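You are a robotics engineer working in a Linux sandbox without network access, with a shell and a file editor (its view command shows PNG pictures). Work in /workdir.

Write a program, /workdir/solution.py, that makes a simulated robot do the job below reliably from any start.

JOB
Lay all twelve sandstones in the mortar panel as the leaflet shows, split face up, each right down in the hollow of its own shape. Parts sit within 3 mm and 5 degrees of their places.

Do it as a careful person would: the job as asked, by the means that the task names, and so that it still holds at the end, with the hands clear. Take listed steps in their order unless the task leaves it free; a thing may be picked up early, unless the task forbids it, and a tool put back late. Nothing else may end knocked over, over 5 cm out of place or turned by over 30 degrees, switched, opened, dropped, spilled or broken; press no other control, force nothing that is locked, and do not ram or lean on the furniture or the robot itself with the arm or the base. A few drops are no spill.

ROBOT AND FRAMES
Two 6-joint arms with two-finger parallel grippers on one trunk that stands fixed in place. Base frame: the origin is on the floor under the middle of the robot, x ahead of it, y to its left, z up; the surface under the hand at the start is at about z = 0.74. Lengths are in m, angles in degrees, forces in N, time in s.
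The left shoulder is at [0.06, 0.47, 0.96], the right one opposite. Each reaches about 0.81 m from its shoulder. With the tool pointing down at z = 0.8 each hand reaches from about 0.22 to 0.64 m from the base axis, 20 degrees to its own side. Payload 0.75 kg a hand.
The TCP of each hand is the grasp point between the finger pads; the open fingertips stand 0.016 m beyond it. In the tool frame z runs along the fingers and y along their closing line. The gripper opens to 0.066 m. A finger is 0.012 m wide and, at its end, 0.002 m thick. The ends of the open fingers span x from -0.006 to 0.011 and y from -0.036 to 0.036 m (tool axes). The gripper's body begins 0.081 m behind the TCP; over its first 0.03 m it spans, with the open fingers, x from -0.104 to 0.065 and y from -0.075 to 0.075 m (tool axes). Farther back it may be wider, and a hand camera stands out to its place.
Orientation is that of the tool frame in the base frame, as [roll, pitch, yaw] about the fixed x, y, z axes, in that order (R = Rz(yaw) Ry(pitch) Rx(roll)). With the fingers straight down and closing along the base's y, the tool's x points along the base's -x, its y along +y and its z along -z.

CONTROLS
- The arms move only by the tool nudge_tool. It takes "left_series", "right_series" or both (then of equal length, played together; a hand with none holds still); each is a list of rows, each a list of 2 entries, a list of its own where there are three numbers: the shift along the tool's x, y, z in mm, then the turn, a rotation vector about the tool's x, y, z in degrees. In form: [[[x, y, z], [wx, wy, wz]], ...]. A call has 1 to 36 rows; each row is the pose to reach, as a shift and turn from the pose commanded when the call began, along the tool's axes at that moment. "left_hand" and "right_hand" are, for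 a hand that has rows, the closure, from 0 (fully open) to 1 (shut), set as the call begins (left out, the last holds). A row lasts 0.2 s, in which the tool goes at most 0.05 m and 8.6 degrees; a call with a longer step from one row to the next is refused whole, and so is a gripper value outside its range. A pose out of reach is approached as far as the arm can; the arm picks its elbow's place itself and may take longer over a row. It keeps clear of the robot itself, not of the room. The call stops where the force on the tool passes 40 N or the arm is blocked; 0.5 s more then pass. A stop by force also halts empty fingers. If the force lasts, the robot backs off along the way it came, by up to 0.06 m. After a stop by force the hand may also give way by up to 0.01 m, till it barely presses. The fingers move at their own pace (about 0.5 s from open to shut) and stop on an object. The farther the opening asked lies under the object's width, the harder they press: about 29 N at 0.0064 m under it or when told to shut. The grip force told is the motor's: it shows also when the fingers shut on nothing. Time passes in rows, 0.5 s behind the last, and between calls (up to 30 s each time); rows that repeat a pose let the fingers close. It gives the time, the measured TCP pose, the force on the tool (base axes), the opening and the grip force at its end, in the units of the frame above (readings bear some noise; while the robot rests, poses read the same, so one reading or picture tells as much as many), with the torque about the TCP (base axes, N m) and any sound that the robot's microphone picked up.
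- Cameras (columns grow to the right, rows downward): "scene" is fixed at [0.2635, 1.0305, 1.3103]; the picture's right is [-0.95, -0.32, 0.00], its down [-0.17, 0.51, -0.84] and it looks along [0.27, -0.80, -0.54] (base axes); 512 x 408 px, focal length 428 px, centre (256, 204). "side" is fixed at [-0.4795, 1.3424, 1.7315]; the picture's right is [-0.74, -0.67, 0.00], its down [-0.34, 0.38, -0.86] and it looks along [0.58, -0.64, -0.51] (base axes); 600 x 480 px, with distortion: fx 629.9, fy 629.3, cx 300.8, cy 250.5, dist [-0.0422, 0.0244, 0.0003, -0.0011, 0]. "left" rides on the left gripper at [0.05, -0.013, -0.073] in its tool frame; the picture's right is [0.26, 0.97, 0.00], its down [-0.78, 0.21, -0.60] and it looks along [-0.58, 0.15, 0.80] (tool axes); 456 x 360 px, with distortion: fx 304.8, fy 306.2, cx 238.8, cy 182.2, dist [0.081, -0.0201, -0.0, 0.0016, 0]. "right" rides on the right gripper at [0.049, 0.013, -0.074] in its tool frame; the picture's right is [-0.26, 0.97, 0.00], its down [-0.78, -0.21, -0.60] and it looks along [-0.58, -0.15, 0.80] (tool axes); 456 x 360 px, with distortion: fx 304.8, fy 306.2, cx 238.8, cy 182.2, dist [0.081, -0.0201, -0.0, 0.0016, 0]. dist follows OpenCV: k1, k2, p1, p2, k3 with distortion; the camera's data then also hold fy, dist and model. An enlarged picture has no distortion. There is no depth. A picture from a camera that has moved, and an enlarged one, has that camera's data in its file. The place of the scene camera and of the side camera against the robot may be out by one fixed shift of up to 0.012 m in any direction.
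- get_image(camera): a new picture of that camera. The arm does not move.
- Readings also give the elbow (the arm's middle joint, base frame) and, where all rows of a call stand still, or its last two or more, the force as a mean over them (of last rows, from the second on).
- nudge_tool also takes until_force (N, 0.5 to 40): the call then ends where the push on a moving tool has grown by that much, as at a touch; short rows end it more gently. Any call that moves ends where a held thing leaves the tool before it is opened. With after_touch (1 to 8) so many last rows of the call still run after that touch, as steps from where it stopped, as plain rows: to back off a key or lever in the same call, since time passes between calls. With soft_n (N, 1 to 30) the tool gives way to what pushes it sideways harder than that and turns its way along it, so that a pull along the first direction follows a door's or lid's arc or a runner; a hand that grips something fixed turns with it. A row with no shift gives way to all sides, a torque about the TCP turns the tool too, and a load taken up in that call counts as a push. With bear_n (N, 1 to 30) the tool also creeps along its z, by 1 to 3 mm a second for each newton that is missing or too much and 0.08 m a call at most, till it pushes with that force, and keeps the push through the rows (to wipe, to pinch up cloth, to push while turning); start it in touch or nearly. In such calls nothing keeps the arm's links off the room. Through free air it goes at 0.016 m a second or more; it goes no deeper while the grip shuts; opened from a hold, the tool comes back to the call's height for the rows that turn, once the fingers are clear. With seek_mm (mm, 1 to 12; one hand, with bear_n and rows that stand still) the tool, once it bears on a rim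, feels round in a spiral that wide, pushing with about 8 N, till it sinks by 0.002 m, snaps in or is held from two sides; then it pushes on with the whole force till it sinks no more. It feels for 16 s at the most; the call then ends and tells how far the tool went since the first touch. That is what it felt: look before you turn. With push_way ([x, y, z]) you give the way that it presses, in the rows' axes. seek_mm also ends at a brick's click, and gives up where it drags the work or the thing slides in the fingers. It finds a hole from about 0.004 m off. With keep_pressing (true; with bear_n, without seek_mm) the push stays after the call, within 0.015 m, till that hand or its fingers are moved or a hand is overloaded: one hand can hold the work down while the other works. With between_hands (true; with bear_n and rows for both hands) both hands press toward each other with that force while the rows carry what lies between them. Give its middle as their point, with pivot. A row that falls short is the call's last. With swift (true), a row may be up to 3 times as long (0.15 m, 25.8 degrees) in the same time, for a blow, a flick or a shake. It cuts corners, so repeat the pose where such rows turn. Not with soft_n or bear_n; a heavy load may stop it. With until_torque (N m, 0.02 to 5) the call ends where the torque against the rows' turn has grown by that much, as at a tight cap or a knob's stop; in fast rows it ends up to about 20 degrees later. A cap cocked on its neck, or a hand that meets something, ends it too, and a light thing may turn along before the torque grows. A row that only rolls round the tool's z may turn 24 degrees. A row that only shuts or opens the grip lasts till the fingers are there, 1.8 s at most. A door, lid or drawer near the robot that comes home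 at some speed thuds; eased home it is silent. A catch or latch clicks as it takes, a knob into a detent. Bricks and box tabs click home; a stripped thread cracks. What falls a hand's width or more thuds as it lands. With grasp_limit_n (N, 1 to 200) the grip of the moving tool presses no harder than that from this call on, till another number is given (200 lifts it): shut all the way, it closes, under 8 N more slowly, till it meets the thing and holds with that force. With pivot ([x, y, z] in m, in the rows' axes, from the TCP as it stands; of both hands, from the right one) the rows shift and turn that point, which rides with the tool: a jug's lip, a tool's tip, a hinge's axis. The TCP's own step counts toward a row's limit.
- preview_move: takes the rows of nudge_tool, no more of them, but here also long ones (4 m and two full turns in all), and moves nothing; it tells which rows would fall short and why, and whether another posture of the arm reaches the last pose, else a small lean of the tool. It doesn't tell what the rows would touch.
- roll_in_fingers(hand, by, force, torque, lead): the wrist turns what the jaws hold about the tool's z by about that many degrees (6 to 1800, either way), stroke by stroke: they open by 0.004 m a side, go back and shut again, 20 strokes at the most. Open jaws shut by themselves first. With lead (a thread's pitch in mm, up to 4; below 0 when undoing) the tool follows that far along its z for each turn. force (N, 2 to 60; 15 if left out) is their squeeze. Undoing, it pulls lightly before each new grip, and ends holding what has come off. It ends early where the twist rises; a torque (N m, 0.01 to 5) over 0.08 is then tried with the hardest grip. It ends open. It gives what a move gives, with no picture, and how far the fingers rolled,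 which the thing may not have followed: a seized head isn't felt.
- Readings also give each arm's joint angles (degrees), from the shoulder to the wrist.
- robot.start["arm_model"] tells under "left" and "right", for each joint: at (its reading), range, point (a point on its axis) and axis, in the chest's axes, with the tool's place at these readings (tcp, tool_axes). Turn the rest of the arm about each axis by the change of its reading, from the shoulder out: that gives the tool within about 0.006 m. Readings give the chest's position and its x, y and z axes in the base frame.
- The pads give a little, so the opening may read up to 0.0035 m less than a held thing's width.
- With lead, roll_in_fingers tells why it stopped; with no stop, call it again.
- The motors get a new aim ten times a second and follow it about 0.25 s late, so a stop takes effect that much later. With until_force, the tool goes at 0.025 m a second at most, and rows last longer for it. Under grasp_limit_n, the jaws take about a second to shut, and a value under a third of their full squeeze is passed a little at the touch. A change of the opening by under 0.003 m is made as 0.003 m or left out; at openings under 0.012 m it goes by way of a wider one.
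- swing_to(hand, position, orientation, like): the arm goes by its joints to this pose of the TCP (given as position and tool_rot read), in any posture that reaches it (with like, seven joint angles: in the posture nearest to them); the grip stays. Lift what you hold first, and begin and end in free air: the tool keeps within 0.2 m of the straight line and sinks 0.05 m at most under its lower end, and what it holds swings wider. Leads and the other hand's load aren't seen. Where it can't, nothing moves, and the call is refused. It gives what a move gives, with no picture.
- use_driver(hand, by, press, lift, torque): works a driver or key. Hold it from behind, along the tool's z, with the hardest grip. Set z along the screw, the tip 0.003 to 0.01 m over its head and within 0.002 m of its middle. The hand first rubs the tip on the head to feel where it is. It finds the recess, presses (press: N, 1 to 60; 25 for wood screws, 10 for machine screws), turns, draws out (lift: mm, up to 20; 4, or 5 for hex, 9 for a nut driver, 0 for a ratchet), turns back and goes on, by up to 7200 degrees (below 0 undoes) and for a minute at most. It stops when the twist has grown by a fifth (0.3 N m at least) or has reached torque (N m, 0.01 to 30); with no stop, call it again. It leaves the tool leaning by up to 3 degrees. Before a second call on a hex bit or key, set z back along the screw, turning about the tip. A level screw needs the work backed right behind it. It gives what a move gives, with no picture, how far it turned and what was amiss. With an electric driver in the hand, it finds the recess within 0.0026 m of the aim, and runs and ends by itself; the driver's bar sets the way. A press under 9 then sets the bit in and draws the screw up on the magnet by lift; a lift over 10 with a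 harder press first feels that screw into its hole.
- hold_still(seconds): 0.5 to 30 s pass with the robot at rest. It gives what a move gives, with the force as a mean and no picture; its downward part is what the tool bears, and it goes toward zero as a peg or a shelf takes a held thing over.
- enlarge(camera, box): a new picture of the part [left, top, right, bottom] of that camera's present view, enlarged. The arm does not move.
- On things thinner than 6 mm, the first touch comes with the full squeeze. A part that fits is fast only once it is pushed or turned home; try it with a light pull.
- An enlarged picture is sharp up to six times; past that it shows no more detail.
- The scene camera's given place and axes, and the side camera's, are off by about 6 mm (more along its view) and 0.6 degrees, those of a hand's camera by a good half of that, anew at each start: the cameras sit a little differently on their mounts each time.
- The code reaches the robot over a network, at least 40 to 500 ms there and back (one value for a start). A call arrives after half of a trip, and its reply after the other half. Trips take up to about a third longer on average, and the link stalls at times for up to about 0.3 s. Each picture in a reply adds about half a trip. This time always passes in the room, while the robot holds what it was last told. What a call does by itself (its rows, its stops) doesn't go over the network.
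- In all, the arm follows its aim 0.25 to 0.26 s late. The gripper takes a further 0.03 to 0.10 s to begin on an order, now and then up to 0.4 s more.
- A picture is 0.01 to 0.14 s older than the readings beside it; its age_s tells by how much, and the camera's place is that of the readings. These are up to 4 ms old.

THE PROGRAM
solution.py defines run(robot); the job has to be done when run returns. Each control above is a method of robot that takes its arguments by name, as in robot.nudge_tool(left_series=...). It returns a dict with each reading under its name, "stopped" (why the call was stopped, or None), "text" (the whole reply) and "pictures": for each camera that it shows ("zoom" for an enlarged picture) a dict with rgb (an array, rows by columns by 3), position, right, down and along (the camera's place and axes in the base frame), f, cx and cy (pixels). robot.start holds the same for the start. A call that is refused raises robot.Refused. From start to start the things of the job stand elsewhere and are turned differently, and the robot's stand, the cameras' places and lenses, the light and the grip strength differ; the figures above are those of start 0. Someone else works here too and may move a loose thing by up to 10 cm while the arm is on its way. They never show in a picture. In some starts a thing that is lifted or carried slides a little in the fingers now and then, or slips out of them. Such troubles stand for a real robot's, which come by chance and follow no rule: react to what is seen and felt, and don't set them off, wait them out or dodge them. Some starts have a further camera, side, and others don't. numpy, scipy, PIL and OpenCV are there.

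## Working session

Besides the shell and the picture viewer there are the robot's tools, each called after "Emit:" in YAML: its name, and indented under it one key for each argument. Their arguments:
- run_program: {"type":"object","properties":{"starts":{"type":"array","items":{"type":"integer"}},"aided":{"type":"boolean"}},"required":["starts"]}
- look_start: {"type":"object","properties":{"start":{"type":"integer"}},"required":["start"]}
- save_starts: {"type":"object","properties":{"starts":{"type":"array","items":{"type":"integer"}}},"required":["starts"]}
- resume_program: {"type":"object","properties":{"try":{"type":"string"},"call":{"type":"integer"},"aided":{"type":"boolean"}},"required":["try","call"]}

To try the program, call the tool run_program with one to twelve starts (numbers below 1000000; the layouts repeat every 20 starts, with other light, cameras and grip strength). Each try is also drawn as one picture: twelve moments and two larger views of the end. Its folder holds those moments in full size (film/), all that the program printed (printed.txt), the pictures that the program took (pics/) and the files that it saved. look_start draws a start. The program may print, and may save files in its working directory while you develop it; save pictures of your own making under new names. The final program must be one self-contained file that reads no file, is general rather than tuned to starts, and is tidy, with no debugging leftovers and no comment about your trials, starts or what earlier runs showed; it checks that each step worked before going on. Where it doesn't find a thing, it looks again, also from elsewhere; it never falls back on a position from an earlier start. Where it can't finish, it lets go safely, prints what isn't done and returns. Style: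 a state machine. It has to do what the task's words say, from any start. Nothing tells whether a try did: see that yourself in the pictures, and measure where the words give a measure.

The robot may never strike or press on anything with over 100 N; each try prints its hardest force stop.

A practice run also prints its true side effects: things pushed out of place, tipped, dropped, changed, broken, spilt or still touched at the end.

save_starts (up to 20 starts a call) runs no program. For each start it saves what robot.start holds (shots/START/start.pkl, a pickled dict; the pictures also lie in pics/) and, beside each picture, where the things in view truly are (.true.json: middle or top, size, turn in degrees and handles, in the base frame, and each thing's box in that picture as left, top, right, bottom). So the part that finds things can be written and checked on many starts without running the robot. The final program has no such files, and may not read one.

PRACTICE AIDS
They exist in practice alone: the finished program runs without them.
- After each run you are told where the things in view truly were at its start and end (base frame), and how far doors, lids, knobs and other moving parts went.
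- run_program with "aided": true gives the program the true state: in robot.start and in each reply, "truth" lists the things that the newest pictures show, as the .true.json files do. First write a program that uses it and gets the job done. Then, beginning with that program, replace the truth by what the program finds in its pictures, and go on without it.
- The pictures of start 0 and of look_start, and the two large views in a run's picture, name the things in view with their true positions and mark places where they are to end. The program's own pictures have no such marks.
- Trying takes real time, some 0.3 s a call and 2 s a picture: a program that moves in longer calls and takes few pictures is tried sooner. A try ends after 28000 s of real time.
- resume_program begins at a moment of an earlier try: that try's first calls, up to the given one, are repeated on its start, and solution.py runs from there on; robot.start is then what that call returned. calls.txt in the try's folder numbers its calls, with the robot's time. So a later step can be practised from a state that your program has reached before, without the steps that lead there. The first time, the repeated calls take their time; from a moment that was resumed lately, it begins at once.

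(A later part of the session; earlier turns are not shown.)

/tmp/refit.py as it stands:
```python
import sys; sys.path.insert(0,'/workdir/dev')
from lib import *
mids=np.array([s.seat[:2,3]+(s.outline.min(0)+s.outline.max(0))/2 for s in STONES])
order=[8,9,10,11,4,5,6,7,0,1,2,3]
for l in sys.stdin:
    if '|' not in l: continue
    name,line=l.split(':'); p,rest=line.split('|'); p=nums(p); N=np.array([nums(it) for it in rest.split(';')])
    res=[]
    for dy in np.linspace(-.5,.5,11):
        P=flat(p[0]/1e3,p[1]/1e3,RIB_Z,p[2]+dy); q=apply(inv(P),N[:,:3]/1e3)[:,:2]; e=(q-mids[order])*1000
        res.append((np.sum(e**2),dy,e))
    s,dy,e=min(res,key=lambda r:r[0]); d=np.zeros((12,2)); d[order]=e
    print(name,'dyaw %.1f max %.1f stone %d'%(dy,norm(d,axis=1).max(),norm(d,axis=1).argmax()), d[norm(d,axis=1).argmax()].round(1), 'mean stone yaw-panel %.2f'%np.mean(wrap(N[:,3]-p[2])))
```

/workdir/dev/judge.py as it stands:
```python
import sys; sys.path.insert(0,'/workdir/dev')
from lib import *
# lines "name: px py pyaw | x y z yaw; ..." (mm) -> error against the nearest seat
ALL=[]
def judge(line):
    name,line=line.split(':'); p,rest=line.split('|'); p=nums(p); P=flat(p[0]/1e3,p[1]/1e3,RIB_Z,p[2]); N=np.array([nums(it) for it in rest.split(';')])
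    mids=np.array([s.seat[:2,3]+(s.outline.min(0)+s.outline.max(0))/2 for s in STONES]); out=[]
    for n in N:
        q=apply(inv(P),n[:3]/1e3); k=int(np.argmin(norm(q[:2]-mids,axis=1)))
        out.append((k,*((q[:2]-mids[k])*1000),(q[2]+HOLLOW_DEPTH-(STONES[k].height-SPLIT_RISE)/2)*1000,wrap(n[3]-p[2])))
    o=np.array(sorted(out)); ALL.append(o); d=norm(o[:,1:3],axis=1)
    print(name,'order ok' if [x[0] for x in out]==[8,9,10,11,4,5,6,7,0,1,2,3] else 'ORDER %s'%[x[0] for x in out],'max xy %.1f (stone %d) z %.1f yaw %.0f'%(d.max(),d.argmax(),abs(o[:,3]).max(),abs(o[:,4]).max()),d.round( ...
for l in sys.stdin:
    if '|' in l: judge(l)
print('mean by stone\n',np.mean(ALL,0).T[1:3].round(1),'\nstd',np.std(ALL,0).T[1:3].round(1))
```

View /workdir/view/end_041_start98.png

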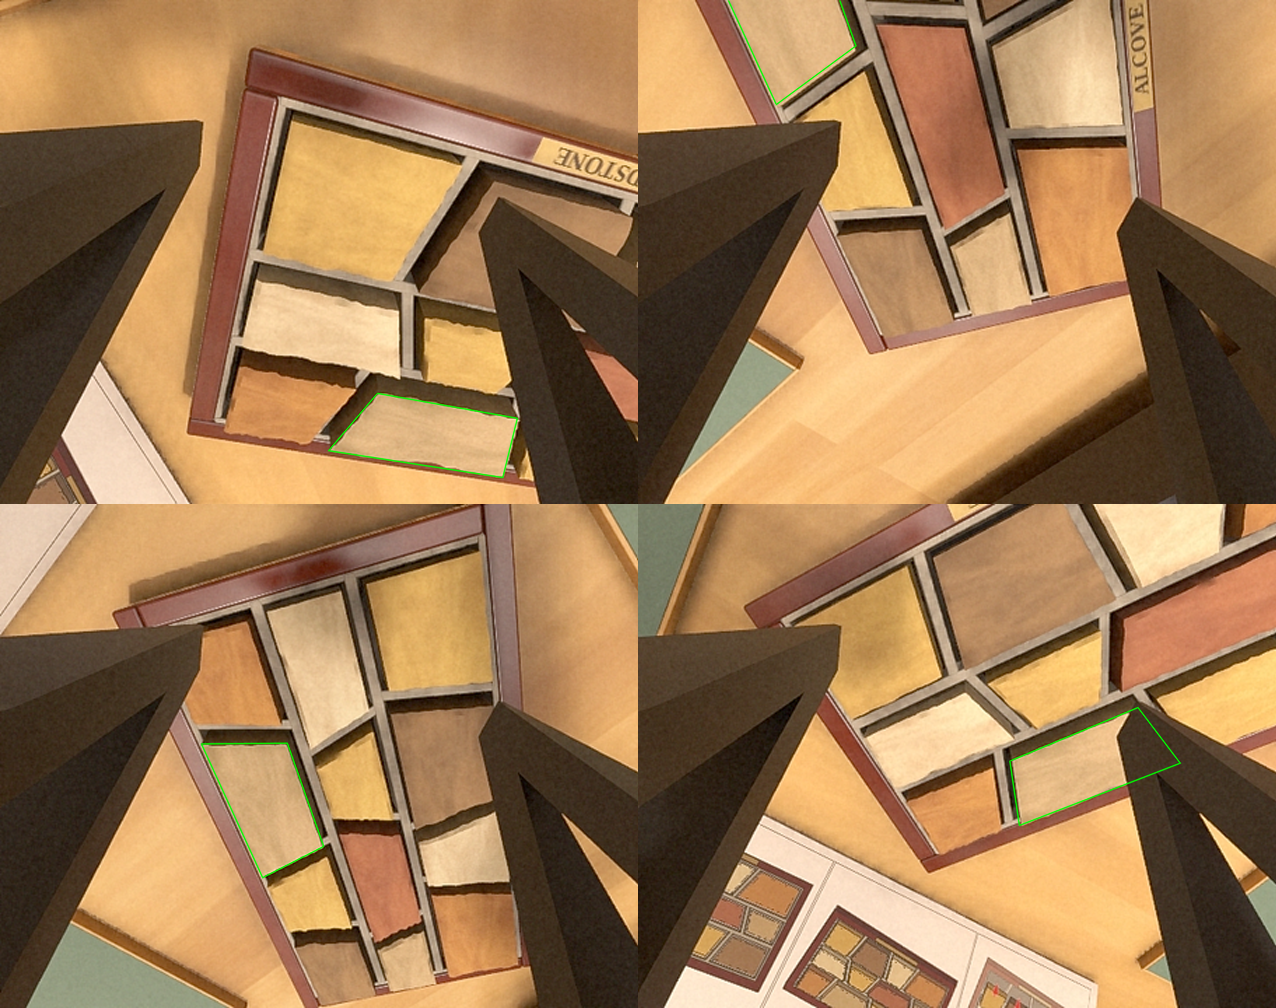

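View /workdir/view/end_041_start96.png

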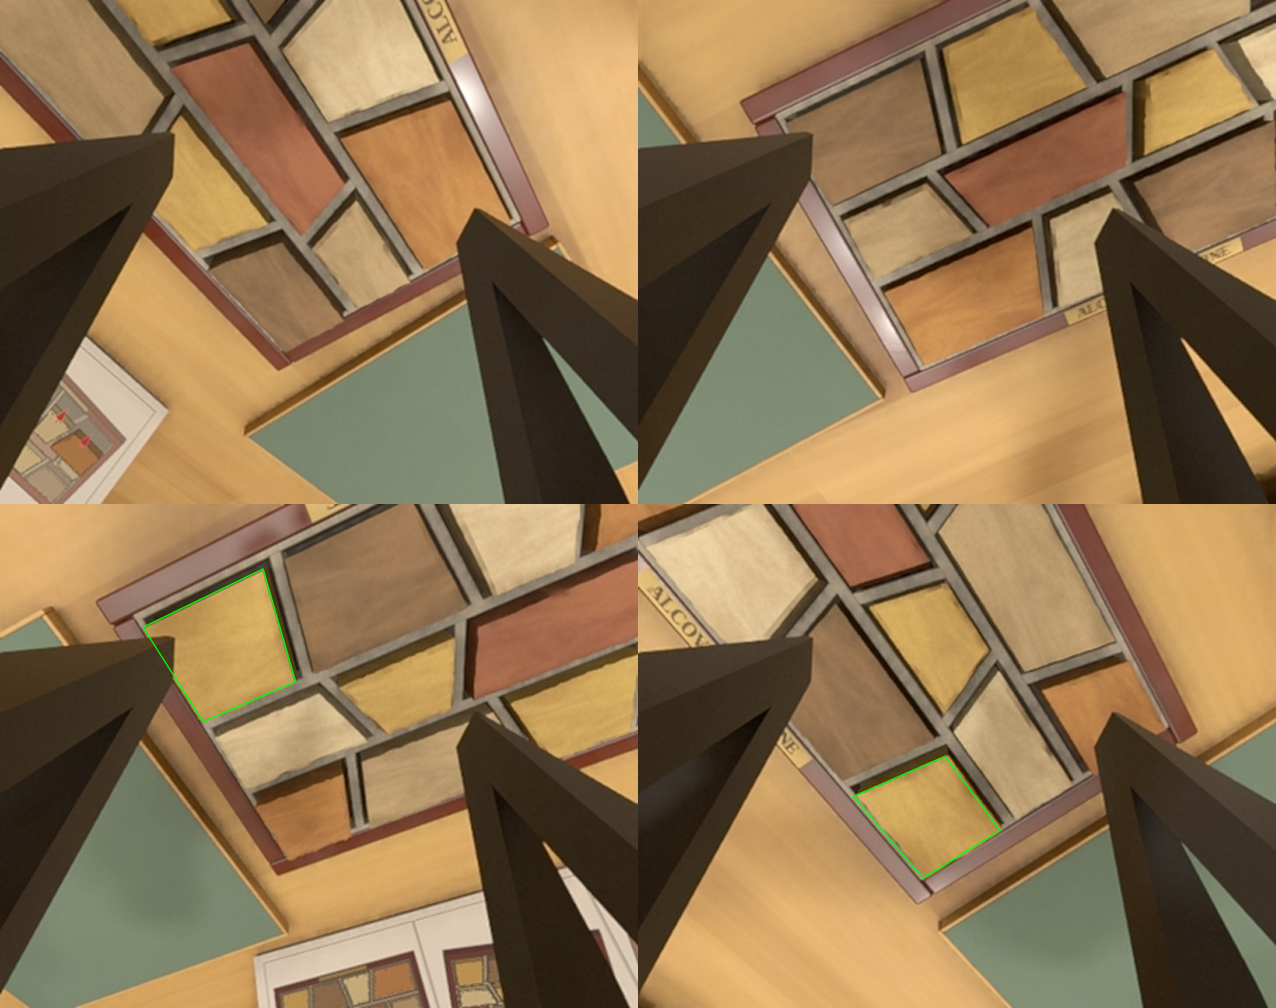

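Emit:
run_program:
  starts: [100,101,106,113,114,115,127,148,111,133,134,126]

```text
start 100: the program ran to its end; ended at 1519 s after 619 calls; force stops 0; side effects: none; picture: runs/042_start100/film.png
truly, at the start (base frame, m): mortar panel middle [0.483, 0.192, 0.753], turned -30.0 degrees; orange sandstone middle [0.383, -0.211, 0.764], turned -63.0 degrees; cream sandstone middle [0.551, 0.622, 0.764], turned -144.0 degrees; brown sandstone middle [0.667, -0.211, 0.764], turned -130.0 degrees; yellow sandstone middle [0.675, 0.617, 0.764], turned 54.0 degrees; beige sandstone middle [0.563, -0.271, 0.764], turned -91.0 degrees; red sandstone middle [0.517, -0.082, 0.765], turned -93.0 degrees; yellow sandstone middle [0.395, 0.615, 0.764], turned -48.0 degrees; cream sandstone middle [0.663, 0.509, 0.764], turned 128.0 degrees; brown sandstone middle [0.636, -0.114, 0.765], turned 166.0 degrees; yellow sandstone middle [0.445, 0.427, 0.764], turned -107.0 degrees; beige sandstone middle [0.557, 0.513, 0.764], turned -2.0 degrees; orange sandstone middle [0.382, -0.091, 0.765], turned 14.0 degrees; second stone board middle [0.518, -0.145, 0.746], turned -90.0 degrees; teal t-shirt middle [0.445, -0.448, 0.762], its own corners (two of the hem, then the upper outer ends) [[0.469, -0.498, 0.743], [0.439, -0.444, 0.742], [0.507, -0.415, 0.741], [0.33, -0.492, 0.741]], the middle of its top edge [0.41, -0.402, 0.742], 22% lying open
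truly, at the end (base frame, m): mortar panel middle [0.483, 0.192, 0.753], turned -30.0 degrees; orange sandstone middle [0.363, 0.2, 0.765], turned -31.0 degrees; cream sandstone middle [0.43, 0.16, 0.765], turned -30.0 degrees; brown sandstone middle [0.495, 0.123, 0.766], turned -31.0 degrees; yellow sandstone middle [0.562, 0.082, 0.765], turned -30.0 degrees; beige sandstone middle [0.377, 0.26, 0.765], turned -30.0 degrees; red sandstone middle [0.45, 0.218, 0.766], turned -31.0 degrees; yellow sandstone middle [0.527, 0.173, 0.765], turned -30.0 degrees; cream sandstone middle [0.586, 0.137, 0.765], turned -30.0 degrees; brown sandstone middle [0.41, 0.302, 0.766], turned -30.0 degrees; yellow sandstone middle [0.478, 0.263, 0.765], turned -31.0 degrees; beige sandstone middle [0.552, 0.219, 0.765], turned -30.0 degrees; orange sandstone middle [0.621, 0.179, 0.766], turned -31.0 degrees; teal t-shirt middle [0.445, -0.448, 0.762], its own corners (two of the hem, then the upper outer ends) [[0.469, -0.498, 0.743], [0.439, -0.444, 0.742], [0.507, -0.415, 0.741], [0.33, -0.492, 0.741]], the middle of its top edge [0.41, -0.402, 0.742], 22% lying open; first stone board middle [0.53, 0.515, 0.746], turned -90.0 degrees; second stone board middle [0.518, -0.145, 0.746], turned -90.0 degrees
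All twelve stones are laid.

start 101: the program ran to its end; ended at 1729 s after 728 calls; force stops 0; side effects: none; picture: runs/042_start101/film.png
truly, at the start (base frame, m): mortar panel middle [0.504, 0.186, 0.753], turned -94.0 degrees; orange sandstone middle [0.469, -0.228, 0.764], turned -90.0 degrees; cream sandstone middle [0.53, 0.589, 0.764], turned 86.0 degrees; brown sandstone middle [0.635, -0.284, 0.765], turned -49.0 degrees; yellow sandstone middle [0.653, 0.606, 0.764], turned -101.0 degrees; beige sandstone middle [0.538, -0.224, 0.764], turned 92.0 degrees; red sandstone middle [0.589, -0.049, 0.765], turned -172.0 degrees; yellow sandstone middle [0.447, 0.555, 0.764], turned -174.0 degrees; cream sandstone middle [0.641, 0.482, 0.764], turned 122.0 degrees; brown sandstone middle [0.641, -0.139, 0.765], turned 98.0 degrees; yellow sandstone middle [0.436, 0.438, 0.764], turned -24.0 degrees; beige sandstone middle [0.528, 0.464, 0.764], turned 91.0 degrees; orange sandstone middle [0.39, -0.109, 0.762], turned 73.0 degrees; second stone board middle [0.54, -0.162, 0.746], turned -92.0 degrees
truly, at the end (base frame, m): mortar panel middle [0.504, 0.186, 0.753], turned -94.0 degrees; orange sandstone middle [0.455, 0.299, 0.765], turned -94.0 degrees; cream sandstone middle [0.452, 0.219, 0.765], turned -93.0 degrees; brown sandstone middle [0.446, 0.146, 0.766], turned -94.0 degrees; yellow sandstone middle [0.442, 0.066, 0.765], turned -94.0 degrees; beige sandstone middle [0.517, 0.31, 0.765], turned -94.0 degrees; red sandstone middle [0.511, 0.227, 0.766], turned -95.0 degrees; yellow sandstone middle [0.505, 0.14, 0.765], turned -92.0 degrees; cream sandstone middle [0.501, 0.069, 0.765], turned -94.0 degrees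; brown sandstone middle [0.57, 0.3, 0.766], turned -94.0 degrees; yellow sandstone middle [0.566, 0.224, 0.765], turned -93.0 degrees; beige sandstone middle [0.561, 0.138, 0.765], turned -94.0 degrees; orange sandstone middle [0.555, 0.056, 0.766], turned -94.0 degrees; teal t-shirt middle [0.445, -0.448, 0.762], its own corners (two of the hem, then the upper outer ends) [[0.468, -0.499, 0.743], [0.439, -0.444, 0.742], [0.507, -0.416, 0.741], [0.33, -0.492, 0.741]], the middle of its top edge [0.41, -0.403, 0.742], 22% lying open; first stone board middle [0.529, 0.527, 0.746], turned -91.0 degrees
The red stone (row 2, place 2) has slipped out of the fingers; looking for it.
All twelve stones are laid.

start 106: the program ran to its end; ended at 1389 s after 587 calls; force stops 0; side effects: none; picture: runs/042_start106/film.png
truly, at the start (base frame, m): mortar panel middle [0.5, 0.13, 0.753], turned -90.0 degrees; orange sandstone middle [0.412, -0.256, 0.764], turned -150.0 degrees; cream sandstone middle [0.519, 0.521, 0.764], turned 91.0 degrees; brown sandstone middle [0.642, -0.254, 0.765], turned 118.0 degrees; yellow sandstone middle [0.622, 0.528, 0.764], turned -95.0 degrees; beige sandstone middle [0.533, -0.341, 0.763], turned -50.0 degrees; red sandstone middle [0.551, -0.113, 0.765], turned 6.0 degrees; yellow sandstone middle [0.393, 0.569, 0.764], turned 144.0 degrees; cream sandstone middle [0.645, 0.347, 0.764], turned 79.0 degrees; brown sandstone middle [0.681, -0.154, 0.763], turned -177.0 degrees; yellow sandstone middle [0.448, 0.462, 0.764], turned -90.0 degrees; beige sandstone middle [0.53, 0.403, 0.764], turned 92.0 degrees; orange sandstone middle [0.438, -0.142, 0.765], turned -95.0 degrees; second stone board middle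 [0.53, -0.205, 0.746], turned -90.0 degrees; teal t-shirt middle [0.445, -0.498, 0.762], its own corners (two of the hem, then the upper outer ends) [[0.469, -0.548, 0.743], [0.44, -0.494, 0.742], [0.507, -0.465, 0.741], [0.33, -0.542, 0.741]], the middle of its top edge [0.41, -0.452, 0.742], 22% lying open
truly, at the end (base frame, m): mortar panel middle [0.482, 0.142, 0.753], turned -90.0 degrees; orange sandstone middle [0.428, 0.249, 0.765], turned -90.0 degrees; cream sandstone middle [0.428, 0.171, 0.765], turned -90.0 degrees; brown sandstone middle [0.428, 0.095, 0.766], turned -90.0 degrees; yellow sandstone middle [0.426, 0.02, 0.765], turned -90.0 degrees; beige sandstone middle [0.487, 0.265, 0.765], turned -91.0 degrees; red sandstone middle [0.486, 0.18, 0.766], turned -90.0 degrees; yellow sandstone middle [0.486, 0.094, 0.765], turned -90.0 degrees; cream sandstone middle [0.486, 0.026, 0.765], turned -90.0 degrees; brown sandstone middle [0.541, 0.258, 0.766], turned -90.0 degrees; yellow sandstone middle [0.542, 0.181, 0.765], turned -90.0 degrees; beige sandstone middle [0.541, 0.096, 0.765], turned -90.0 degrees; orange sandstone middle [0.542, 0.015, 0.766], turned -90.0 degrees; teal t-shirt middle [0.445, -0.498, 0.762], its own corners (two of the hem, then the upper outer ends) [[0.469, -0.548, 0.743], [0.44, -0.494, 0.742], [0.507, -0.465, 0.741], [0.33, -0.542, 0.741]], the middle of its top edge [0.41, -0.452, 0.742], 22% lying open; first stone board middle [0.53, 0.465, 0.746], turned -90.0 degrees; second stone board middle [0.53, -0.205, 0.746], turned -90.0 degrees
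All twelve stones are laid.

start 113: the program ran to its end; ended at 1787 s after 766 calls; force stops 0; side effects: none; picture: runs/042_start113/film.png
truly, at the start (base frame, m): mortar panel middle [0.474, 0.217, 0.753], turned -20.0 degrees; orange sandstone middle [0.384, -0.201, 0.763], turned 115.0 degrees; cream sandstone middle [0.53, 0.577, 0.764], turned 87.0 degrees; brown sandstone middle [0.646, -0.261, 0.765], turned 76.0 degrees; yellow sandstone middle [0.673, 0.603, 0.764], turned 157.0 degrees; beige sandstone middle [0.535, -0.241, 0.764], turned 177.0 degrees; red sandstone middle [0.526, -0.084, 0.765], turned -90.0 degrees; yellow sandstone middle [0.365, 0.587, 0.759], turned 9.0 degrees; cream sandstone middle [0.6, 0.434, 0.764], turned -118.0 degrees; brown sandstone middle [0.618, -0.078, 0.765], turned -83.0 degrees; yellow sandstone middle [0.361, 0.486, 0.752], turned 87.0 degrees; beige sandstone middle [0.485, 0.447, 0.764], turned 169.0 degrees; orange sandstone middle [0.397, -0.096, 0.765], turned 73.0 degrees; second stone board middle [0.53, -0.146, 0.746], turned -87.0 degrees; teal t-shirt middle [0.445, -0.448, 0.762], its own corners (two of the hem, then the upper outer ends) [[0.468, -0.499, 0.743], [0.439, -0.444, 0.742], [0.507, -0.416, 0.741], [0.33, -0.492, 0.741]], the middle of its top edge [0.41, -0.403, 0.742], 22% lying open
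truly, at the end (base frame, m): mortar panel middle [0.474, 0.217, 0.753], turned -20.0 degrees; orange sandstone middle [0.356, 0.204, 0.765], turned -20.0 degrees; cream sandstone middle [0.428, 0.176, 0.765], turned -20.0 degrees; brown sandstone middle [0.499, 0.151, 0.766], turned -20.0 degrees; yellow sandstone middle [0.57, 0.124, 0.765], turned -20.0 degrees; beige sandstone middle [0.358, 0.264, 0.765], turned -21.0 degrees; red sandstone middle [0.437, 0.236, 0.766], turned -21.0 degrees; yellow sandstone middle [0.52, 0.206, 0.765], turned -20.0 degrees; cream sandstone middle [0.585, 0.181, 0.765], turned -20.0 degrees; brown sandstone middle [0.385, 0.313, 0.766], turned -21.0 degrees; yellow sandstone middle [0.455, 0.286, 0.765], turned -20.0 degrees; beige sandstone middle [0.538, 0.257, 0.765], turned -20.0 degrees; orange sandstone middle [0.613, 0.229, 0.766], turned -21.0 degrees; teal t-shirt middle [0.445, -0.448, 0.762], its own corners (two of the hem, then the upper outer ends) [[0.468, -0.499, 0.743], [0.439, -0.444, 0.742], [0.507, -0.416, 0.741], [0.33, -0.492, 0.741]], the middle of its top edge [0.41, -0.403, 0.742], 22% lying open; first stone board middle [0.53, 0.515, 0.746], turned -90.0 degrees
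The brown stone (row 1, place 1) has slipped out of the fingers; looking for it.
The yellow stone (row 1, place 2) has slipped out of the fingers; looking for it.
The beige stone (row 2, place 1) has slipped out of the fingers; looking for it.
The orange stone (row 3, place 1) has slipped out of the fingers; looking for it.
The orange stone (row 3, place 1) has slipped out of the fingers; looking for it.
All twelve stones are laid.

start 114: the program ran to its end; ended at 1899 s after 699 calls; force stops 0; side effects: none; picture: runs/042_start114/film.png
truly, at the start (base frame, m): mortar panel middle [0.5, 0.13, 0.753], turned -90.0 degrees; orange sandstone middle [0.382, -0.266, 0.764], turned 145.0 degrees; cream sandstone middle [0.53, 0.527, 0.764], turned 87.0 degrees; brown sandstone middle [0.626, -0.287, 0.765], turned 114.0 degrees; yellow sandstone middle [0.681, 0.552, 0.762], turned -117.0 degrees; beige sandstone middle [0.536, -0.303, 0.764], turned 19.0 degrees; red sandstone middle [0.574, -0.149, 0.765], turned 42.0 degrees; yellow sandstone middle [0.397, 0.564, 0.764], turned -118.0 degrees; cream sandstone middle [0.657, 0.413, 0.764], turned -16.0 degrees; brown sandstone middle [0.675, -0.156, 0.762], turned -89.0 degrees; yellow sandstone middle [0.389, 0.413, 0.764], turned -87.0 degrees; beige sandstone middle [0.516, 0.425, 0.764], turned -11.0 degrees; orange sandstone middle [0.403, -0.164, 0.765], turned -115.0 degrees; second stone board middle [0.523, -0.198, 0.746], turned -89.0 degrees; first stone board middle [0.53, 0.465, 0.746], turned -90.0 degrees; teal t-shirt middle [0.445, -0.498, 0.762], its own corners (two of the hem, then the upper outer ends) [[0.468, -0.549, 0.743], [0.439, -0.494, 0.742], [0.507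, -0.466, 0.741], [0.33, -0.542, 0.741]], the middle of its top edge [0.41, -0.453, 0.742], 22% lying open
truly, at the end (base frame, m): mortar panel middle [0.48, 0.143, 0.753], turned -90.0 degrees; orange sandstone middle [0.427, 0.252, 0.765], turned -90.0 degrees; cream sandstone middle [0.425, 0.173, 0.765], turned -90.0 degrees; brown sandstone middle [0.427, 0.099, 0.766], turned -91.0 degrees; yellow sandstone middle [0.425, 0.022, 0.765], turned -90.0 degrees; beige sandstone middle [0.485, 0.268, 0.765], turned -90.0 degrees; red sandstone middle [0.484, 0.183, 0.766], turned -90.0 degrees; yellow sandstone middle [0.485, 0.096, 0.765], turned -89.0 degrees; cream sandstone middle [0.485, 0.026, 0.765], turned -90.0 degrees; brown sandstone middle [0.539, 0.259, 0.766], turned -90.0 degrees; yellow sandstone middle [0.539, 0.184, 0.765], turned -91.0 degrees; beige sandstone middle [0.539, 0.098, 0.765], turned -90.0 degrees; orange sandstone middle [0.538, 0.017, 0.766], turned -91.0 degrees; teal t-shirt middle [0.445, -0.498, 0.762], its own corners (two of the hem, then the upper outer ends) [[0.468, -0.549, 0.743], [0.439, -0.494, 0.742], [0.507, -0.466, 0.741], [0.33, -0.542, 0.741]], the middle of its top edge [0.41, -0.453, 0.742], 22% lying open; first stone board middle [0.53, 0.465, 0.746], turned -90.0 degrees; second stone board middle [0.523, -0.198, 0.746], turned -89.0 degrees
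All twelve stones are laid.

start 115: the program ran to its end; ended at 1525 s after 662 calls; force stops 0; side effects: none; picture: runs/042_start115/film.png
truly, at the start (base frame, m): mortar panel middle [0.501, 0.139, 0.753], turned -93.0 degrees; orange sandstone middle [0.382, -0.235, 0.763], turned 18.0 degrees; cream sandstone middle [0.496, 0.578, 0.764], turned -58.0 degrees; brown sandstone middle [0.613, -0.229, 0.765], turned 11.0 degrees; yellow sandstone middle [0.623, 0.537, 0.764], turned 71.0 degrees; beige sandstone middle [0.568, -0.316, 0.764], turned -4.0 degrees; red sandstone middle [0.534, -0.13, 0.765], turned -95.0 degrees; yellow sandstone middle [0.408, 0.481, 0.764], turned -140.0 degrees; cream sandstone middle [0.628, 0.438, 0.764], turned -164.0 degrees; brown sandstone middle [0.626, -0.133, 0.765], turned -88.0 degrees; yellow sandstone middle [0.344, 0.383, 0.758], turned -72.0 degrees; beige sandstone middle [0.515, 0.41, 0.764], turned 92.0 degrees; orange sandstone middle [0.442, -0.127, 0.765], turned -97.0 degrees; second stone board middle [0.532, -0.192, 0.746], turned -92.0 degrees; teal t-shirt middle [0.445, -0.498, 0.762], its own corners (two of the hem, then the upper outer ends) [[0.468, -0.549, 0.743], [0.439, -0.494, 0.742], [0.507, -0.466, 0.741], [0.33, -0.542, 0.741]], the middle of its top edge [0.41, -0.453, 0.742], 22% lying open
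truly, at the end (base frame, m): mortar panel middle [0.501, 0.139, 0.753], turned -93.0 degrees; orange sandstone middle [0.453, 0.25, 0.765], turned -93.0 degrees; cream sandstone middle [0.448, 0.172, 0.765], turned -93.0 degrees; brown sandstone middle [0.444, 0.097, 0.766], turned -93.0 degrees; yellow sandstone middle [0.44, 0.019, 0.765], turned -93.0 degrees; beige sandstone middle [0.513, 0.263, 0.765], turned -93.0 degrees; red sandstone middle [0.508, 0.179, 0.766], turned -93.0 degrees; yellow sandstone middle [0.504, 0.092, 0.765], turned -93.0 degrees; cream sandstone middle [0.5, 0.021, 0.765], turned -93.0 degrees; brown sandstone middle [0.566, 0.253, 0.766], turned -93.0 degrees; yellow sandstone middle [0.561, 0.178, 0.765], turned -93.0 degrees; beige sandstone middle [0.556, 0.09, 0.765], turned -93.0 degrees; orange sandstone middle [0.553, 0.009, 0.766], turned -93.0 degrees; teal t-shirt middle [0.445, -0.498, 0.762], its own corners (two of the hem, then the upper outer ends) [[0.468, -0.549, 0.743], [0.439, -0.494, 0.742], [0.507, -0.466, 0.741], [0.33, -0.542, 0.741]], the middle of its top edge [0.41, -0.453, 0.742], 22% lying open; first stone board middle [0.515, 0.472, 0.746], turned -90.0 degrees; second stone board middle [0.532, -0.192, 0.746], turned -92.0 degrees
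All twelve stones are laid.

start 127: the program ran to its end; ended at 1496 s after 624 calls; force stops 0; side effects: none; picture: runs/042_start127/film.png
truly, at the start (base frame, m): mortar panel middle [0.504, 0.138, 0.753], turned -87.0 degrees; orange sandstone middle [0.419, -0.31, 0.764], turned 149.0 degrees; cream sandstone middle [0.481, 0.521, 0.764], turned 164.0 degrees; brown sandstone middle [0.654, -0.296, 0.765], turned -110.0 degrees; yellow sandstone middle [0.68, 0.537, 0.762], turned -16.0 degrees; beige sandstone middle [0.517, -0.327, 0.764], turned 99.0 degrees; red sandstone middle [0.53, -0.143, 0.765], turned -93.0 degrees; yellow sandstone middle [0.377, 0.489, 0.762], turned -162.0 degrees; cream sandstone middle [0.643, 0.372, 0.764], turned 166.0 degrees; brown sandstone middle [0.676, -0.144, 0.765], turned -129.0 degrees; yellow sandstone middle [0.381, 0.396, 0.762], turned -105.0 degrees; beige sandstone middle [0.542, 0.394, 0.764], turned 87.0 degrees; orange sandstone middle [0.408, -0.2, 0.765], turned 166.0 degrees; second stone board middle [0.53, -0.205, 0.746], turned -90.0 degrees; teal t-shirt middle [0.445, -0.498, 0.762], its own corners (two of the hem, then the upper outer ends) [[0.468, -0.549, 0.743], [0.439, -0.494, 0.742], [0.507, -0.466, 0.741], [0.33, -0.542, 0.741]], the middle of its top edge [0.41, -0.453, 0.742], 22% lying open
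truly, at the end (base frame, m): mortar panel middle [0.485, 0.151, 0.753], turned -88.0 degrees; orange sandstone middle [0.426, 0.257, 0.765], turned -88.0 degrees; cream sandstone middle [0.43, 0.179, 0.765], turned -88.0 degrees; brown sandstone middle [0.433, 0.104, 0.766], turned -88.0 degrees; yellow sandstone middle [0.434, 0.026, 0.765], turned -88.0 degrees; beige sandstone middle [0.485, 0.277, 0.765], turned -88.0 degrees; red sandstone middle [0.489, 0.191, 0.766], turned -88.0 degrees; yellow sandstone middle [0.491, 0.105, 0.765], turned -86.0 degrees; cream sandstone middle [0.494, 0.034, 0.765], turned -88.0 degrees; brown sandstone middle [0.539, 0.271, 0.766], turned -88.0 degrees; yellow sandstone middle [0.543, 0.195, 0.765], turned -88.0 degrees; beige sandstone middle [0.545, 0.106, 0.765], turned -88.0 degrees; orange sandstone middle [0.549, 0.025, 0.766], turned -88.0 degrees; teal t-shirt middle [0.445, -0.498, 0.762], its own corners (two of the hem, then the upper outer ends) [[0.468, -0.549, 0.743], [0.439, -0.494, 0.742], [0.507, -0.466, 0.741], [0.33, -0.542, 0.741]], the middle of its top edge [0.41, -0.453, 0.742], 22% lying open; first stone board middle [0.53, 0.465, 0.746], turned -90.0 degrees; second stone board middle [0.53, -0.205, 0.746], turned -90.0 degrees
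All twelve stones are laid.

start 148: the program ran to its end; ended at 1526 s after 641 calls; force stops 0; side effects: none; picture: runs/042_start148/film.png
truly, at the start (base frame, m): mortar panel middle [0.501, 0.055, 0.753], turned -178.0 degrees; orange sandstone middle [0.442, -0.32, 0.764], turned -75.0 degrees; cream sandstone middle [0.48, 0.563, 0.764], turned -71.0 degrees; brown sandstone middle [0.683, -0.245, 0.763], turned 71.0 degrees; yellow sandstone middle [0.622, 0.528, 0.764], turned -95.0 degrees; beige sandstone middle [0.528, -0.245, 0.764], turned -177.0 degrees; red sandstone middle [0.524, -0.192, 0.765], turned 179.0 degrees; yellow sandstone middle [0.34, 0.454, 0.752], turned 99.0 degrees; cream sandstone middle [0.636, 0.351, 0.764], turned 21.0 degrees; brown sandstone middle [0.657, -0.15, 0.765], turned 6.0 degrees; yellow sandstone middle [0.426, 0.386, 0.764], turned -20.0 degrees; beige sandstone middle [0.53, 0.403, 0.764], turned 92.0 degrees; orange sandstone middle [0.39, -0.176, 0.765], turned 90.0 degrees; second stone board middle [0.53, -0.205, 0.746], turned -90.0 degrees
truly, at the end (base frame, m): mortar panel middle [0.475, 0.08, 0.753], turned -177.0 degrees; orange sandstone middle [0.581, 0.142, 0.765], turned -177.0 degrees; cream sandstone middle [0.502, 0.137, 0.765], turned -177.0 degrees; brown sandstone middle [0.428, 0.131, 0.766], turned -176.0 degrees; yellow sandstone middle [0.351, 0.127, 0.765], turned -176.0 degrees; beige sandstone middle [0.6, 0.083, 0.765], turned -176.0 degrees; red sandstone middle [0.516, 0.078, 0.766], turned -177.0 degrees; yellow sandstone middle [0.429, 0.073, 0.765], turned -175.0 degrees; cream sandstone middle [0.359, 0.069, 0.765], turned -177.0 degrees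; brown sandstone middle [0.597, 0.027, 0.766], turned -178.0 degrees; yellow sandstone middle [0.519, 0.023, 0.765], turned -177.0 degrees; beige sandstone middle [0.433, 0.02, 0.765], turned -176.0 degrees; orange sandstone middle [0.353, 0.013, 0.766], turned -177.0 degrees; teal t-shirt middle [0.445, -0.498, 0.762], its own corners (two of the hem, then the upper outer ends) [[0.468, -0.549, 0.743], [0.439, -0.494, 0.742], [0.507, -0.466, 0.741], [0.33, -0.542, 0.741]], the middle of its top edge [0.41, -0.453, 0.742], 22% lying open; first stone board middle [0.53, 0.465, 0.746], turned -90.0 degrees; second stone board middle [0.53, -0.205, 0.746], turned -90.0 degrees
All twelve stones are laid.

start 111: the program ran to its end; ended at 1544 s after 613 calls; force stops 0; side effects: none; picture: runs/042_start111/film.png
truly, at the start (base frame, m): mortar panel middle [0.475, 0.211, 0.753], turned -5.0 degrees; orange sandstone middle [0.413, -0.19, 0.764], turned -177.0 degrees; cream sandstone middle [0.536, 0.57, 0.764], turned 86.0 degrees; brown sandstone middle [0.651, -0.264, 0.765], turned 128.0 degrees; yellow sandstone middle [0.653, 0.588, 0.764], turned -109.0 degrees; beige sandstone middle [0.51, -0.266, 0.764], turned -165.0 degrees; red sandstone middle [0.517, -0.091, 0.765], turned -90.0 degrees; yellow sandstone middle [0.408, 0.56, 0.764], turned -168.0 degrees; cream sandstone middle [0.622, 0.471, 0.764], turned 159.0 degrees; brown sandstone middle [0.628, -0.075, 0.765], turned 28.0 degrees; yellow sandstone middle [0.374, 0.472, 0.761], turned -16.0 degrees; beige sandstone middle [0.486, 0.418, 0.764], turned -144.0 degrees; orange sandstone middle [0.425, -0.095, 0.765], turned -92.0 degrees; second stone board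 middle [0.52, -0.153, 0.746], turned -87.0 degrees; teal t-shirt middle [0.445, -0.448, 0.762], its own corners (two of the hem, then the upper outer ends) [[0.469, -0.498, 0.743], [0.439, -0.444, 0.742], [0.507, -0.415, 0.741], [0.33, -0.492, 0.741]], the middle of its top edge [0.41, -0.402, 0.742], 22% lying open
truly, at the end (base frame, m): mortar panel middle [0.475, 0.211, 0.753], turned -5.0 degrees; orange sandstone middle [0.361, 0.167, 0.765], turned -5.0 degrees; cream sandstone middle [0.441, 0.158, 0.765], turned -5.0 degrees; brown sandstone middle [0.513, 0.153, 0.766], turned -5.0 degrees; yellow sandstone middle [0.591, 0.145, 0.765], turned -5.0 degrees; beige sandstone middle [0.35, 0.226, 0.765], turned -6.0 degrees; red sandstone middle [0.434, 0.219, 0.766], turned -5.0 degrees; yellow sandstone middle [0.521, 0.212, 0.765], turned -5.0 degrees; cream sandstone middle [0.59, 0.206, 0.765], turned -5.0 degrees; brown sandstone middle [0.362, 0.279, 0.766], turned -5.0 degrees; yellow sandstone middle [0.44, 0.274, 0.765], turned -5.0 degrees; beige sandstone middle [0.525, 0.264, 0.765], turned -5.0 degrees; orange sandstone middle [0.606, 0.257, 0.766], turned -6.0 degrees; teal t-shirt middle [0.445, -0.448, 0.762], its own corners (two of the hem, then the upper outer ends) [[0.469, -0.498, 0.743], [0.439, -0.444, 0.742], [0.507, -0.415, 0.741], [0.33, -0.492, 0.741]], the middle of its top edge [0.41, -0.402, 0.742], 22% lying open; first stone board middle [0.534, 0.508, 0.746], turned -91.0 degrees; second stone board middle [0.521, -0.153, 0.746], turned -87.0 degrees
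All twelve stones are laid.

start 133: the program ran to its end; ended at 1777 s after 728 calls; force stops 0; side effects: none; picture: runs/042_start133/film.png
truly, at the start (base frame, m): mortar panel middle [0.474, 0.217, 0.753], turned -20.0 degrees; orange sandstone middle [0.384, -0.201, 0.763], turned 115.0 degrees; cream sandstone middle [0.53, 0.577, 0.764], turned 87.0 degrees; brown sandstone middle [0.646, -0.261, 0.765], turned 76.0 degrees; yellow sandstone middle [0.673, 0.603, 0.764], turned 157.0 degrees; beige sandstone middle [0.535, -0.241, 0.764], turned 177.0 degrees; red sandstone middle [0.526, -0.084, 0.765], turned -90.0 degrees; yellow sandstone middle [0.365, 0.587, 0.759], turned 9.0 degrees; cream sandstone middle [0.6, 0.434, 0.764], turned -118.0 degrees; brown sandstone middle [0.618, -0.078, 0.765], turned -83.0 degrees; yellow sandstone middle [0.361, 0.486, 0.752], turned 87.0 degrees; beige sandstone middle [0.485, 0.447, 0.764], turned 169.0 degrees; orange sandstone middle [0.397, -0.096, 0.765], turned 73.0 degrees; second stone board middle [0.53, -0.146, 0.746], turned -87.0 degrees; teal t-shirt middle [0.445, -0.448, 0.762], its own corners (two of the hem, then the upper outer ends) [[0.468, -0.499, 0.743], [0.439, -0.444, 0.742], [0.507, -0.416, 0.741], [0.33, -0.492, 0.741]], the middle of its top edge [0.41, -0.403, 0.742], 22% lying open
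truly, at the end (base frame, m): mortar panel middle [0.474, 0.217, 0.753], turned -20.0 degrees; orange sandstone middle [0.355, 0.204, 0.765], turned -20.0 degrees; cream sandstone middle [0.427, 0.177, 0.765], turned -21.0 degrees; brown sandstone middle [0.497, 0.151, 0.766], turned -20.0 degrees; yellow sandstone middle [0.57, 0.123, 0.765], turned -20.0 degrees; beige sandstone middle [0.359, 0.265, 0.765], turned -20.0 degrees; red sandstone middle [0.437, 0.235, 0.766], turned -21.0 degrees; yellow sandstone middle [0.519, 0.206, 0.765], turned -20.0 degrees; cream sandstone middle [0.585, 0.181, 0.765], turned -21.0 degrees; brown sandstone middle [0.385, 0.314, 0.766], turned -21.0 degrees; yellow sandstone middle [0.456, 0.287, 0.765], turned -20.0 degrees; beige sandstone middle [0.538, 0.258, 0.765], turned -20.0 degrees; orange sandstone middle [0.612, 0.228, 0.766], turned -21.0 degrees; teal t-shirt middle [0.445, -0.448, 0.762], its own corners (two of the hem, then the upper outer ends) [[0.468, -0.499, 0.743], [0.439, -0.444, 0.742], [0.507, -0.416, 0.741], [0.33, -0.492, 0.741]], the middle of its top edge [0.41, -0.403, 0.742], 22% lying open; first stone board middle [0.53, 0.515, 0.746], turned -90.0 degrees
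The beige stone (row 2, place 1) has slipped out of the fingers; looking for it.
The orange stone (row 3, place 1) has slipped out of the fingers; looking for it.
The brown stone (row 3, place 3) has slipped out of the fingers; looking for it.
The yellow stone (row 3, place 4) has slipped out of the fingers; looking for it.
All twelve stones are laid.

start 134: the program ran to its end; ended at 1695 s after 724 calls; force stops 0; side effects: none; picture: runs/042_start134/film.png
truly, at the start (base frame, m): mortar panel middle [0.5, 0.13, 0.753], turned -90.0 degrees; orange sandstone middle [0.382, -0.266, 0.764], turned 145.0 degrees; cream sandstone middle [0.53, 0.527, 0.764], turned 87.0 degrees; brown sandstone middle [0.626, -0.287, 0.765], turned 114.0 degrees; yellow sandstone middle [0.681, 0.552, 0.762], turned -117.0 degrees; beige sandstone middle [0.536, -0.303, 0.764], turned 19.0 degrees; red sandstone middle [0.574, -0.149, 0.765], turned 42.0 degrees; yellow sandstone middle [0.397, 0.564, 0.764], turned -118.0 degrees; cream sandstone middle [0.657, 0.413, 0.764], turned -16.0 degrees; brown sandstone middle [0.675, -0.156, 0.762], turned -89.0 degrees; yellow sandstone middle [0.389, 0.413, 0.764], turned -87.0 degrees; beige sandstone middle [0.516, 0.425, 0.764], turned -11.0 degrees; orange sandstone middle [0.403, -0.164, 0.765], turned -115.0 degrees; second stone board middle [0.523, -0.198, 0.746], turned -89.0 degrees; teal t-shirt middle [0.445, -0.498, 0.762], its own corners (two of the hem, then the upper outer ends) [[0.468, -0.549, 0.743], [0.439, -0.494, 0.742], [0.507, -0.466, 0.741], [0.33, -0.542, 0.741]], the middle of its top edge [0.41, -0.453, 0.742], 22% lying open; first stone board middle [0.53, 0.465, 0.746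], turned -90.0 degrees
truly, at the end (base frame, m): mortar panel middle [0.481, 0.141, 0.753], turned -90.0 degrees; orange sandstone middle [0.426, 0.249, 0.765], turned -90.0 degrees; cream sandstone middle [0.426, 0.17, 0.765], turned -90.0 degrees; brown sandstone middle [0.426, 0.096, 0.766], turned -90.0 degrees; yellow sandstone middle [0.427, 0.02, 0.765], turned -91.0 degrees; beige sandstone middle [0.485, 0.267, 0.765], turned -90.0 degrees; red sandstone middle [0.485, 0.182, 0.766], turned -90.0 degrees; yellow sandstone middle [0.486, 0.095, 0.765], turned -90.0 degrees; cream sandstone middle [0.485, 0.024, 0.765], turned -90.0 degrees; brown sandstone middle [0.541, 0.259, 0.766], turned -90.0 degrees; yellow sandstone middle [0.54, 0.181, 0.765], turned -90.0 degrees; beige sandstone middle [0.54, 0.096, 0.765], turned -90.0 degrees; orange sandstone middle [0.539, 0.016, 0.766], turned -90.0 degrees; teal t-shirt middle [0.445, -0.498, 0.762], its own corners (two of the hem, then the upper outer ends) [[0.468, -0.549, 0.743], [0.439, -0.494, 0.742], [0.507, -0.466, 0.741], [0.33, -0.542, 0.741]], the middle of its top edge [0.41, -0.453, 0.742], 22% lying open; first stone board middle [0.53, 0.465, 0.746], turned -90.0 degrees; second stone board middle [0.523, -0.198, 0.746], turned -89.0 degrees
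All twelve stones are laid.

start 126: the program ran to its end; ended at 1917 s after 692 calls; force stops 0; side effects: none; picture: runs/042_start126/film.png
truly, at the start (base frame, m): mortar panel middle [0.5, 0.13, 0.753], turned -90.0 degrees; orange sandstone middle [0.412, -0.256, 0.764], turned -150.0 degrees; cream sandstone middle [0.519, 0.521, 0.764], turned 91.0 degrees; brown sandstone middle [0.642, -0.254, 0.765], turned 118.0 degrees; yellow sandstone middle [0.622, 0.528, 0.764], turned -95.0 degrees; beige sandstone middle [0.533, -0.341, 0.763], turned -50.0 degrees; red sandstone middle [0.551, -0.113, 0.765], turned 6.0 degrees; yellow sandstone middle [0.393, 0.569, 0.764], turned 144.0 degrees; cream sandstone middle [0.645, 0.347, 0.764], turned 79.0 degrees; brown sandstone middle [0.681, -0.155, 0.763], turned -177.0 degrees; yellow sandstone middle [0.448, 0.462, 0.764], turned -90.0 degrees; beige sandstone middle [0.53, 0.403, 0.764], turned 92.0 degrees; orange sandstone middle [0.438, -0.143, 0.765], turned -95.0 degrees; second stone board middle [0.53, -0.205, 0.746], turned -90.0 degrees; teal t-shirt middle [0.445, -0.498, 0.762], its own corners (two of the hem, then the upper outer ends) [[0.468, -0.549, 0.743], [0.439, -0.494, 0.742], [0.507, -0.466, 0.741], [0.33, -0.542, 0.741]], the middle of its top edge [0.41, -0.453, 0.742], 22% lying open
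truly, at the end (base frame, m): mortar panel middle [0.481, 0.145, 0.753], turned -87.0 degrees; orange sandstone middle [0.422, 0.249, 0.765], turned -87.0 degrees; cream sandstone middle [0.425, 0.17, 0.765], turned -87.0 degrees; brown sandstone middle [0.428, 0.098, 0.766], turned -87.0 degrees; yellow sandstone middle [0.432, 0.019, 0.765], turned -87.0 degrees; beige sandstone middle [0.478, 0.268, 0.765], turned -87.0 degrees; red sandstone middle [0.483, 0.184, 0.766], turned -88.0 degrees; yellow sandstone middle [0.488, 0.099, 0.765], turned -87.0 degrees; cream sandstone middle [0.492, 0.028, 0.765], turned -87.0 degrees; brown sandstone middle [0.532, 0.266, 0.766], turned -87.0 degrees; yellow sandstone middle [0.539, 0.188, 0.765], turned -87.0 degrees; beige sandstone middle [0.542, 0.101, 0.765], turned -87.0 degrees; orange sandstone middle [0.547, 0.022, 0.766], turned -87.0 degrees; teal t-shirt middle [0.445, -0.498, 0.762], its own corners (two of the hem, then the upper outer ends) [[0.468, -0.549, 0.743], [0.439, -0.494, 0.742], [0.507, -0.466, 0.741], [0.33, -0.542, 0.741]], the middle of its top edge [0.41, -0.453, 0.742], 22% lying open; first stone board middle [0.53, 0.465, 0.746], turned -90.0 degrees; second stone board middle [0.53, -0.205, 0.746], turned -90.0 degrees
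All twelve stones are laid.
```

```bash
cd /workdir; cat > /tmp/j042.txt <<'E'
100: 483 192 -30 | 363 200 765 -31; 430 160 765 -30; 495 123 766 -31; 562 82 765 -30; 377 260 765 -30; 450 218 766 -31; 527 173 765 -30; 586 137 765 -30; 410 302 766 -30; 478 263 765 -31; 552 219 765 -30; 621 179 766 -31
101: 504 186 -94 | 455 299 765 -94; 452 219 765 -93; 446 146 766 -94; 442 66 765 -94; 517 310 765 -94; 511 227 766 -95; 505 140 765 -92; 501 69 765 -94; 570 300 766 -94; 566 224 765 -93; 561 138 765 -94; 555 56 766 -94
106: 482 142 -90 | 428 249 765 -90; 428 171 765 -90; 428 95 766 -90; 426 20 765 -90; 487 265 765 -91; 486 180 766 -90; 486 94 765 -90; 486 26 765 -90; 541 258 766 -90; 542 181 765 -90; 541 96 765 -90; 542 15 766 -90
113: 474 217 -20 | 356 204 765 -20; 428 176 765 -20; 499 151 766 -20; 570 124 765 -20; 358 264 765 -21; 437 236 766 -21; 520 206 765 -20; 585 181 765 -20; 385 313 766 -21; 455 286 765 -20; 538 257 765 -20; 613 229 766 -21
114: 480 143 -90 | 427 252 765 -90; 425 173 765 -90; 427 99 766 -91; 425 22 765 -90; 485 268 765 -90; 484 183 766 -90; 485 96 765 -89; 485 26 765 -90; 539 259 766 -90; 539 184 765 -91; 539 98 765 -90; 538 17 766 -91
115: 501 139 -93 | 453 250 765 -93; 448 172 765 -93; 444 97 766 -93; 440 19 765 -93; 513 263 765 -93; 508 179 766 -93; 504 92 765 -93; 500 21 765 -93; 566 253 766 -93; 561 178 765 -93; 556 90 765 -93; 553 9 766 -93
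127: 485 151 -88 | 426 257 765 -88; 430 179 765 -88; 433 104 766 -88; 434 26 765 -88; 485 277 765 -88; 489 191 766 -88; 491 105 765 -86; 494 34 765 -88; 539 271 766 -88; 543 195 765 -88; 545 106 765 -88; 549 25 766 -88
148: 475 80 -177 | 581 142 765 -177; 502 137 765 -177; 428 131 766 -176; 351 127 765 -176; 600 83 765 -176; 516 78 766 -177; 429 73 765 -175; 359 69 765 -177; 597 27 766 -178; 519 23 765 -177; 433 20 765 -176; 353 13 766 -177
111: 475 211 -5 | 361 167 765 -5; 441 158 765 -5; 513 153 766 -5; 591 145 765 -5; 350 226 765 -6; 434 219 766 -5; 521 212 765 -5; 590 206 765 -5; 362 279 766 -5; 440 274 765 -5; 525 264 765 -5; 606 257 766 -6
133: 474 217 -20 | 355 204 765 -20; 427 177 765 -21; 497 151 766 -20; 570 123 765 -20; 359 265 765 -20; 437 235 766 -21; 519 206 765 -20; 585 181 765 -21; 385 314 766 -21; 456 287 765 -20; 538 258 765 -20; 612 228 766 -21
134: 481 141 -90 | 426 249 765 -90; 426 170 765 -90; 426 96 766 -90; 427 20 765 -91; 485 267 765 -90; 485 182 766 -90; 486 95 765 -90; 485 24 765 -90; 541 259 766 -90; 540 181 765 -90; 540 96 765 -90; 539 16 766 -90
126: 481 145 -87 | 422 249 765 -87; 425 170 765 -87; 428 98 766 -87; 432 19 765 -87; 478 268 765 -87; 483 184 766 -88; 488 99 765 -87; 492 28 765 -87; 532 266 766 -87; 539 188 765 -87; 542 101 765 -87; 547 22 766 -87
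E
python dev/judge.py < /tmp/j042.txt | head -12; python /tmp/refit.py < /tmp/j042.txt; cat runs/04[12]_start*/printed.txt | grep -c slipped; grep -l slipped runs/04[12]_start*/printed.txt | wc -l; for d in runs/04[12]_start*; do cmp -s $d/solution.py solution.py || echo differs $d; done; echo compared
```

```text
100 order ok max xy 2.6 (stone 5) z 0.5 yaw 1 [0.8 1.1 1.2 1.6 1.8 2.6 1.5 0.6 1.4 0.6 0.8 1.5]
101 order ok max xy 2.6 (stone 8) z 0.5 yaw 2 [1.4 1.3 2.3 1.3 0.2 2.  0.8 0.7 2.6 0.3 1.3 1.8]
106 order ok max xy 2.2 (stone 1) z 0.5 yaw 1 [1.5 2.2 0.1 1.  1.7 1.5 1.5 1.  1.2 0.6 1.9 1.6]
113 order ok max xy 2.5 (stone 8) z 0.5 yaw 1 [1.3 0.8 0.7 0.6 0.4 1.9 1.  0.4 2.5 0.3 1.4 0.6]
114 order ok max xy 1.9 (stone 10) z 0.5 yaw 1 [1.5 0.  0.9 1.4 0.6 0.7 0.7 0.5 1.8 0.8 1.9 1.7]
115 order ok max xy 1.6 (stone 1) z 0.5 yaw 0 [0.3 1.6 1.5 0.3 1.  0.9 1.  1.3 0.8 0.8 0.3 0.5]
127 order ok max xy 1.3 (stone 2) z 0.5 yaw 2 [1.  1.1 1.3 1.3 1.3 1.  0.4 0.6 0.8 0.7 0.9 1. ]
148 order ok max xy 2.3 (stone 3) z 0.5 yaw 2 [1.6 0.2 1.5 2.3 1.  1.4 0.3 0.6 2.1 1.1 1.4 1.6]
111 order ok max xy 2.2 (stone 10) z 0.5 yaw 1 [1.5 0.9 2.  1.8 1.3 2.1 1.  1.9 1.8 1.3 2.2 1.7]
133 order ok max xy 1.8 (stone 0) z 0.5 yaw 1 [1.8 0.6 1.4 1.8 1.3 1.5 0.8 0.4 1.7 1.4 1.  1. ]
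134 order ok max xy 2.3 (stone 3) z 0.5 yaw 1 [1.1 1.  0.9 2.3 1.4 1.6 0.8 0.5 0.5 0.6 0.5 1.7]
126 order ok max xy 2.0 (stone 4) z 0.5 yaw 1 [1.9 1.6 1.3 0.9 2.  0.8 0.3 0.7 1.5 1.5 1.3 1.2]
100 dyaw -0.3 max 2.5 stone 5 [-2.2  1.3] mean stone yaw-panel -0.42
101 dyaw 0.5 max 2.2 stone 8 [-1.8 -1.3] mean stone yaw-panel 0.25
106 dyaw -0.2 max 2.2 stone 10 [2.1 0.7] mean stone yaw-panel -0.08
113 dyaw -0.1 max 2.4 stone 8 [1.7 1.7] mean stone yaw-panel -0.33
114 dyaw -0.2 max 1.9 stone 10 [-0.9  1.7] mean stone yaw-panel -0.17
115 dyaw -0.1 max 1.7 stone 1 [-1.2 -1.2] mean stone yaw-panel 0.00
127 dyaw 0.1 max 1.4 stone 2 [ 1.3 -0.7] mean stone yaw-panel 0.17
148 dyaw 0.3 max 1.9 stone 8 [-1.4 -1.3] mean stone yaw-panel 0.42
111 dyaw -0.2 max 2.1 stone 5 [-2.1 -0.2] mean stone yaw-panel -0.17
133 dyaw -0.4 max 1.7 stone 2 [-0.2  1.7] mean stone yaw-panel -0.42
134 dyaw 0.0 max 2.3 stone 3 [-2. -1.] mean stone yaw-panel -0.08
126 dyaw 0.1 max 1.9 stone 4 [ 1.7 -0.8] mean stone yaw-panel -0.08
18
9
compared
```

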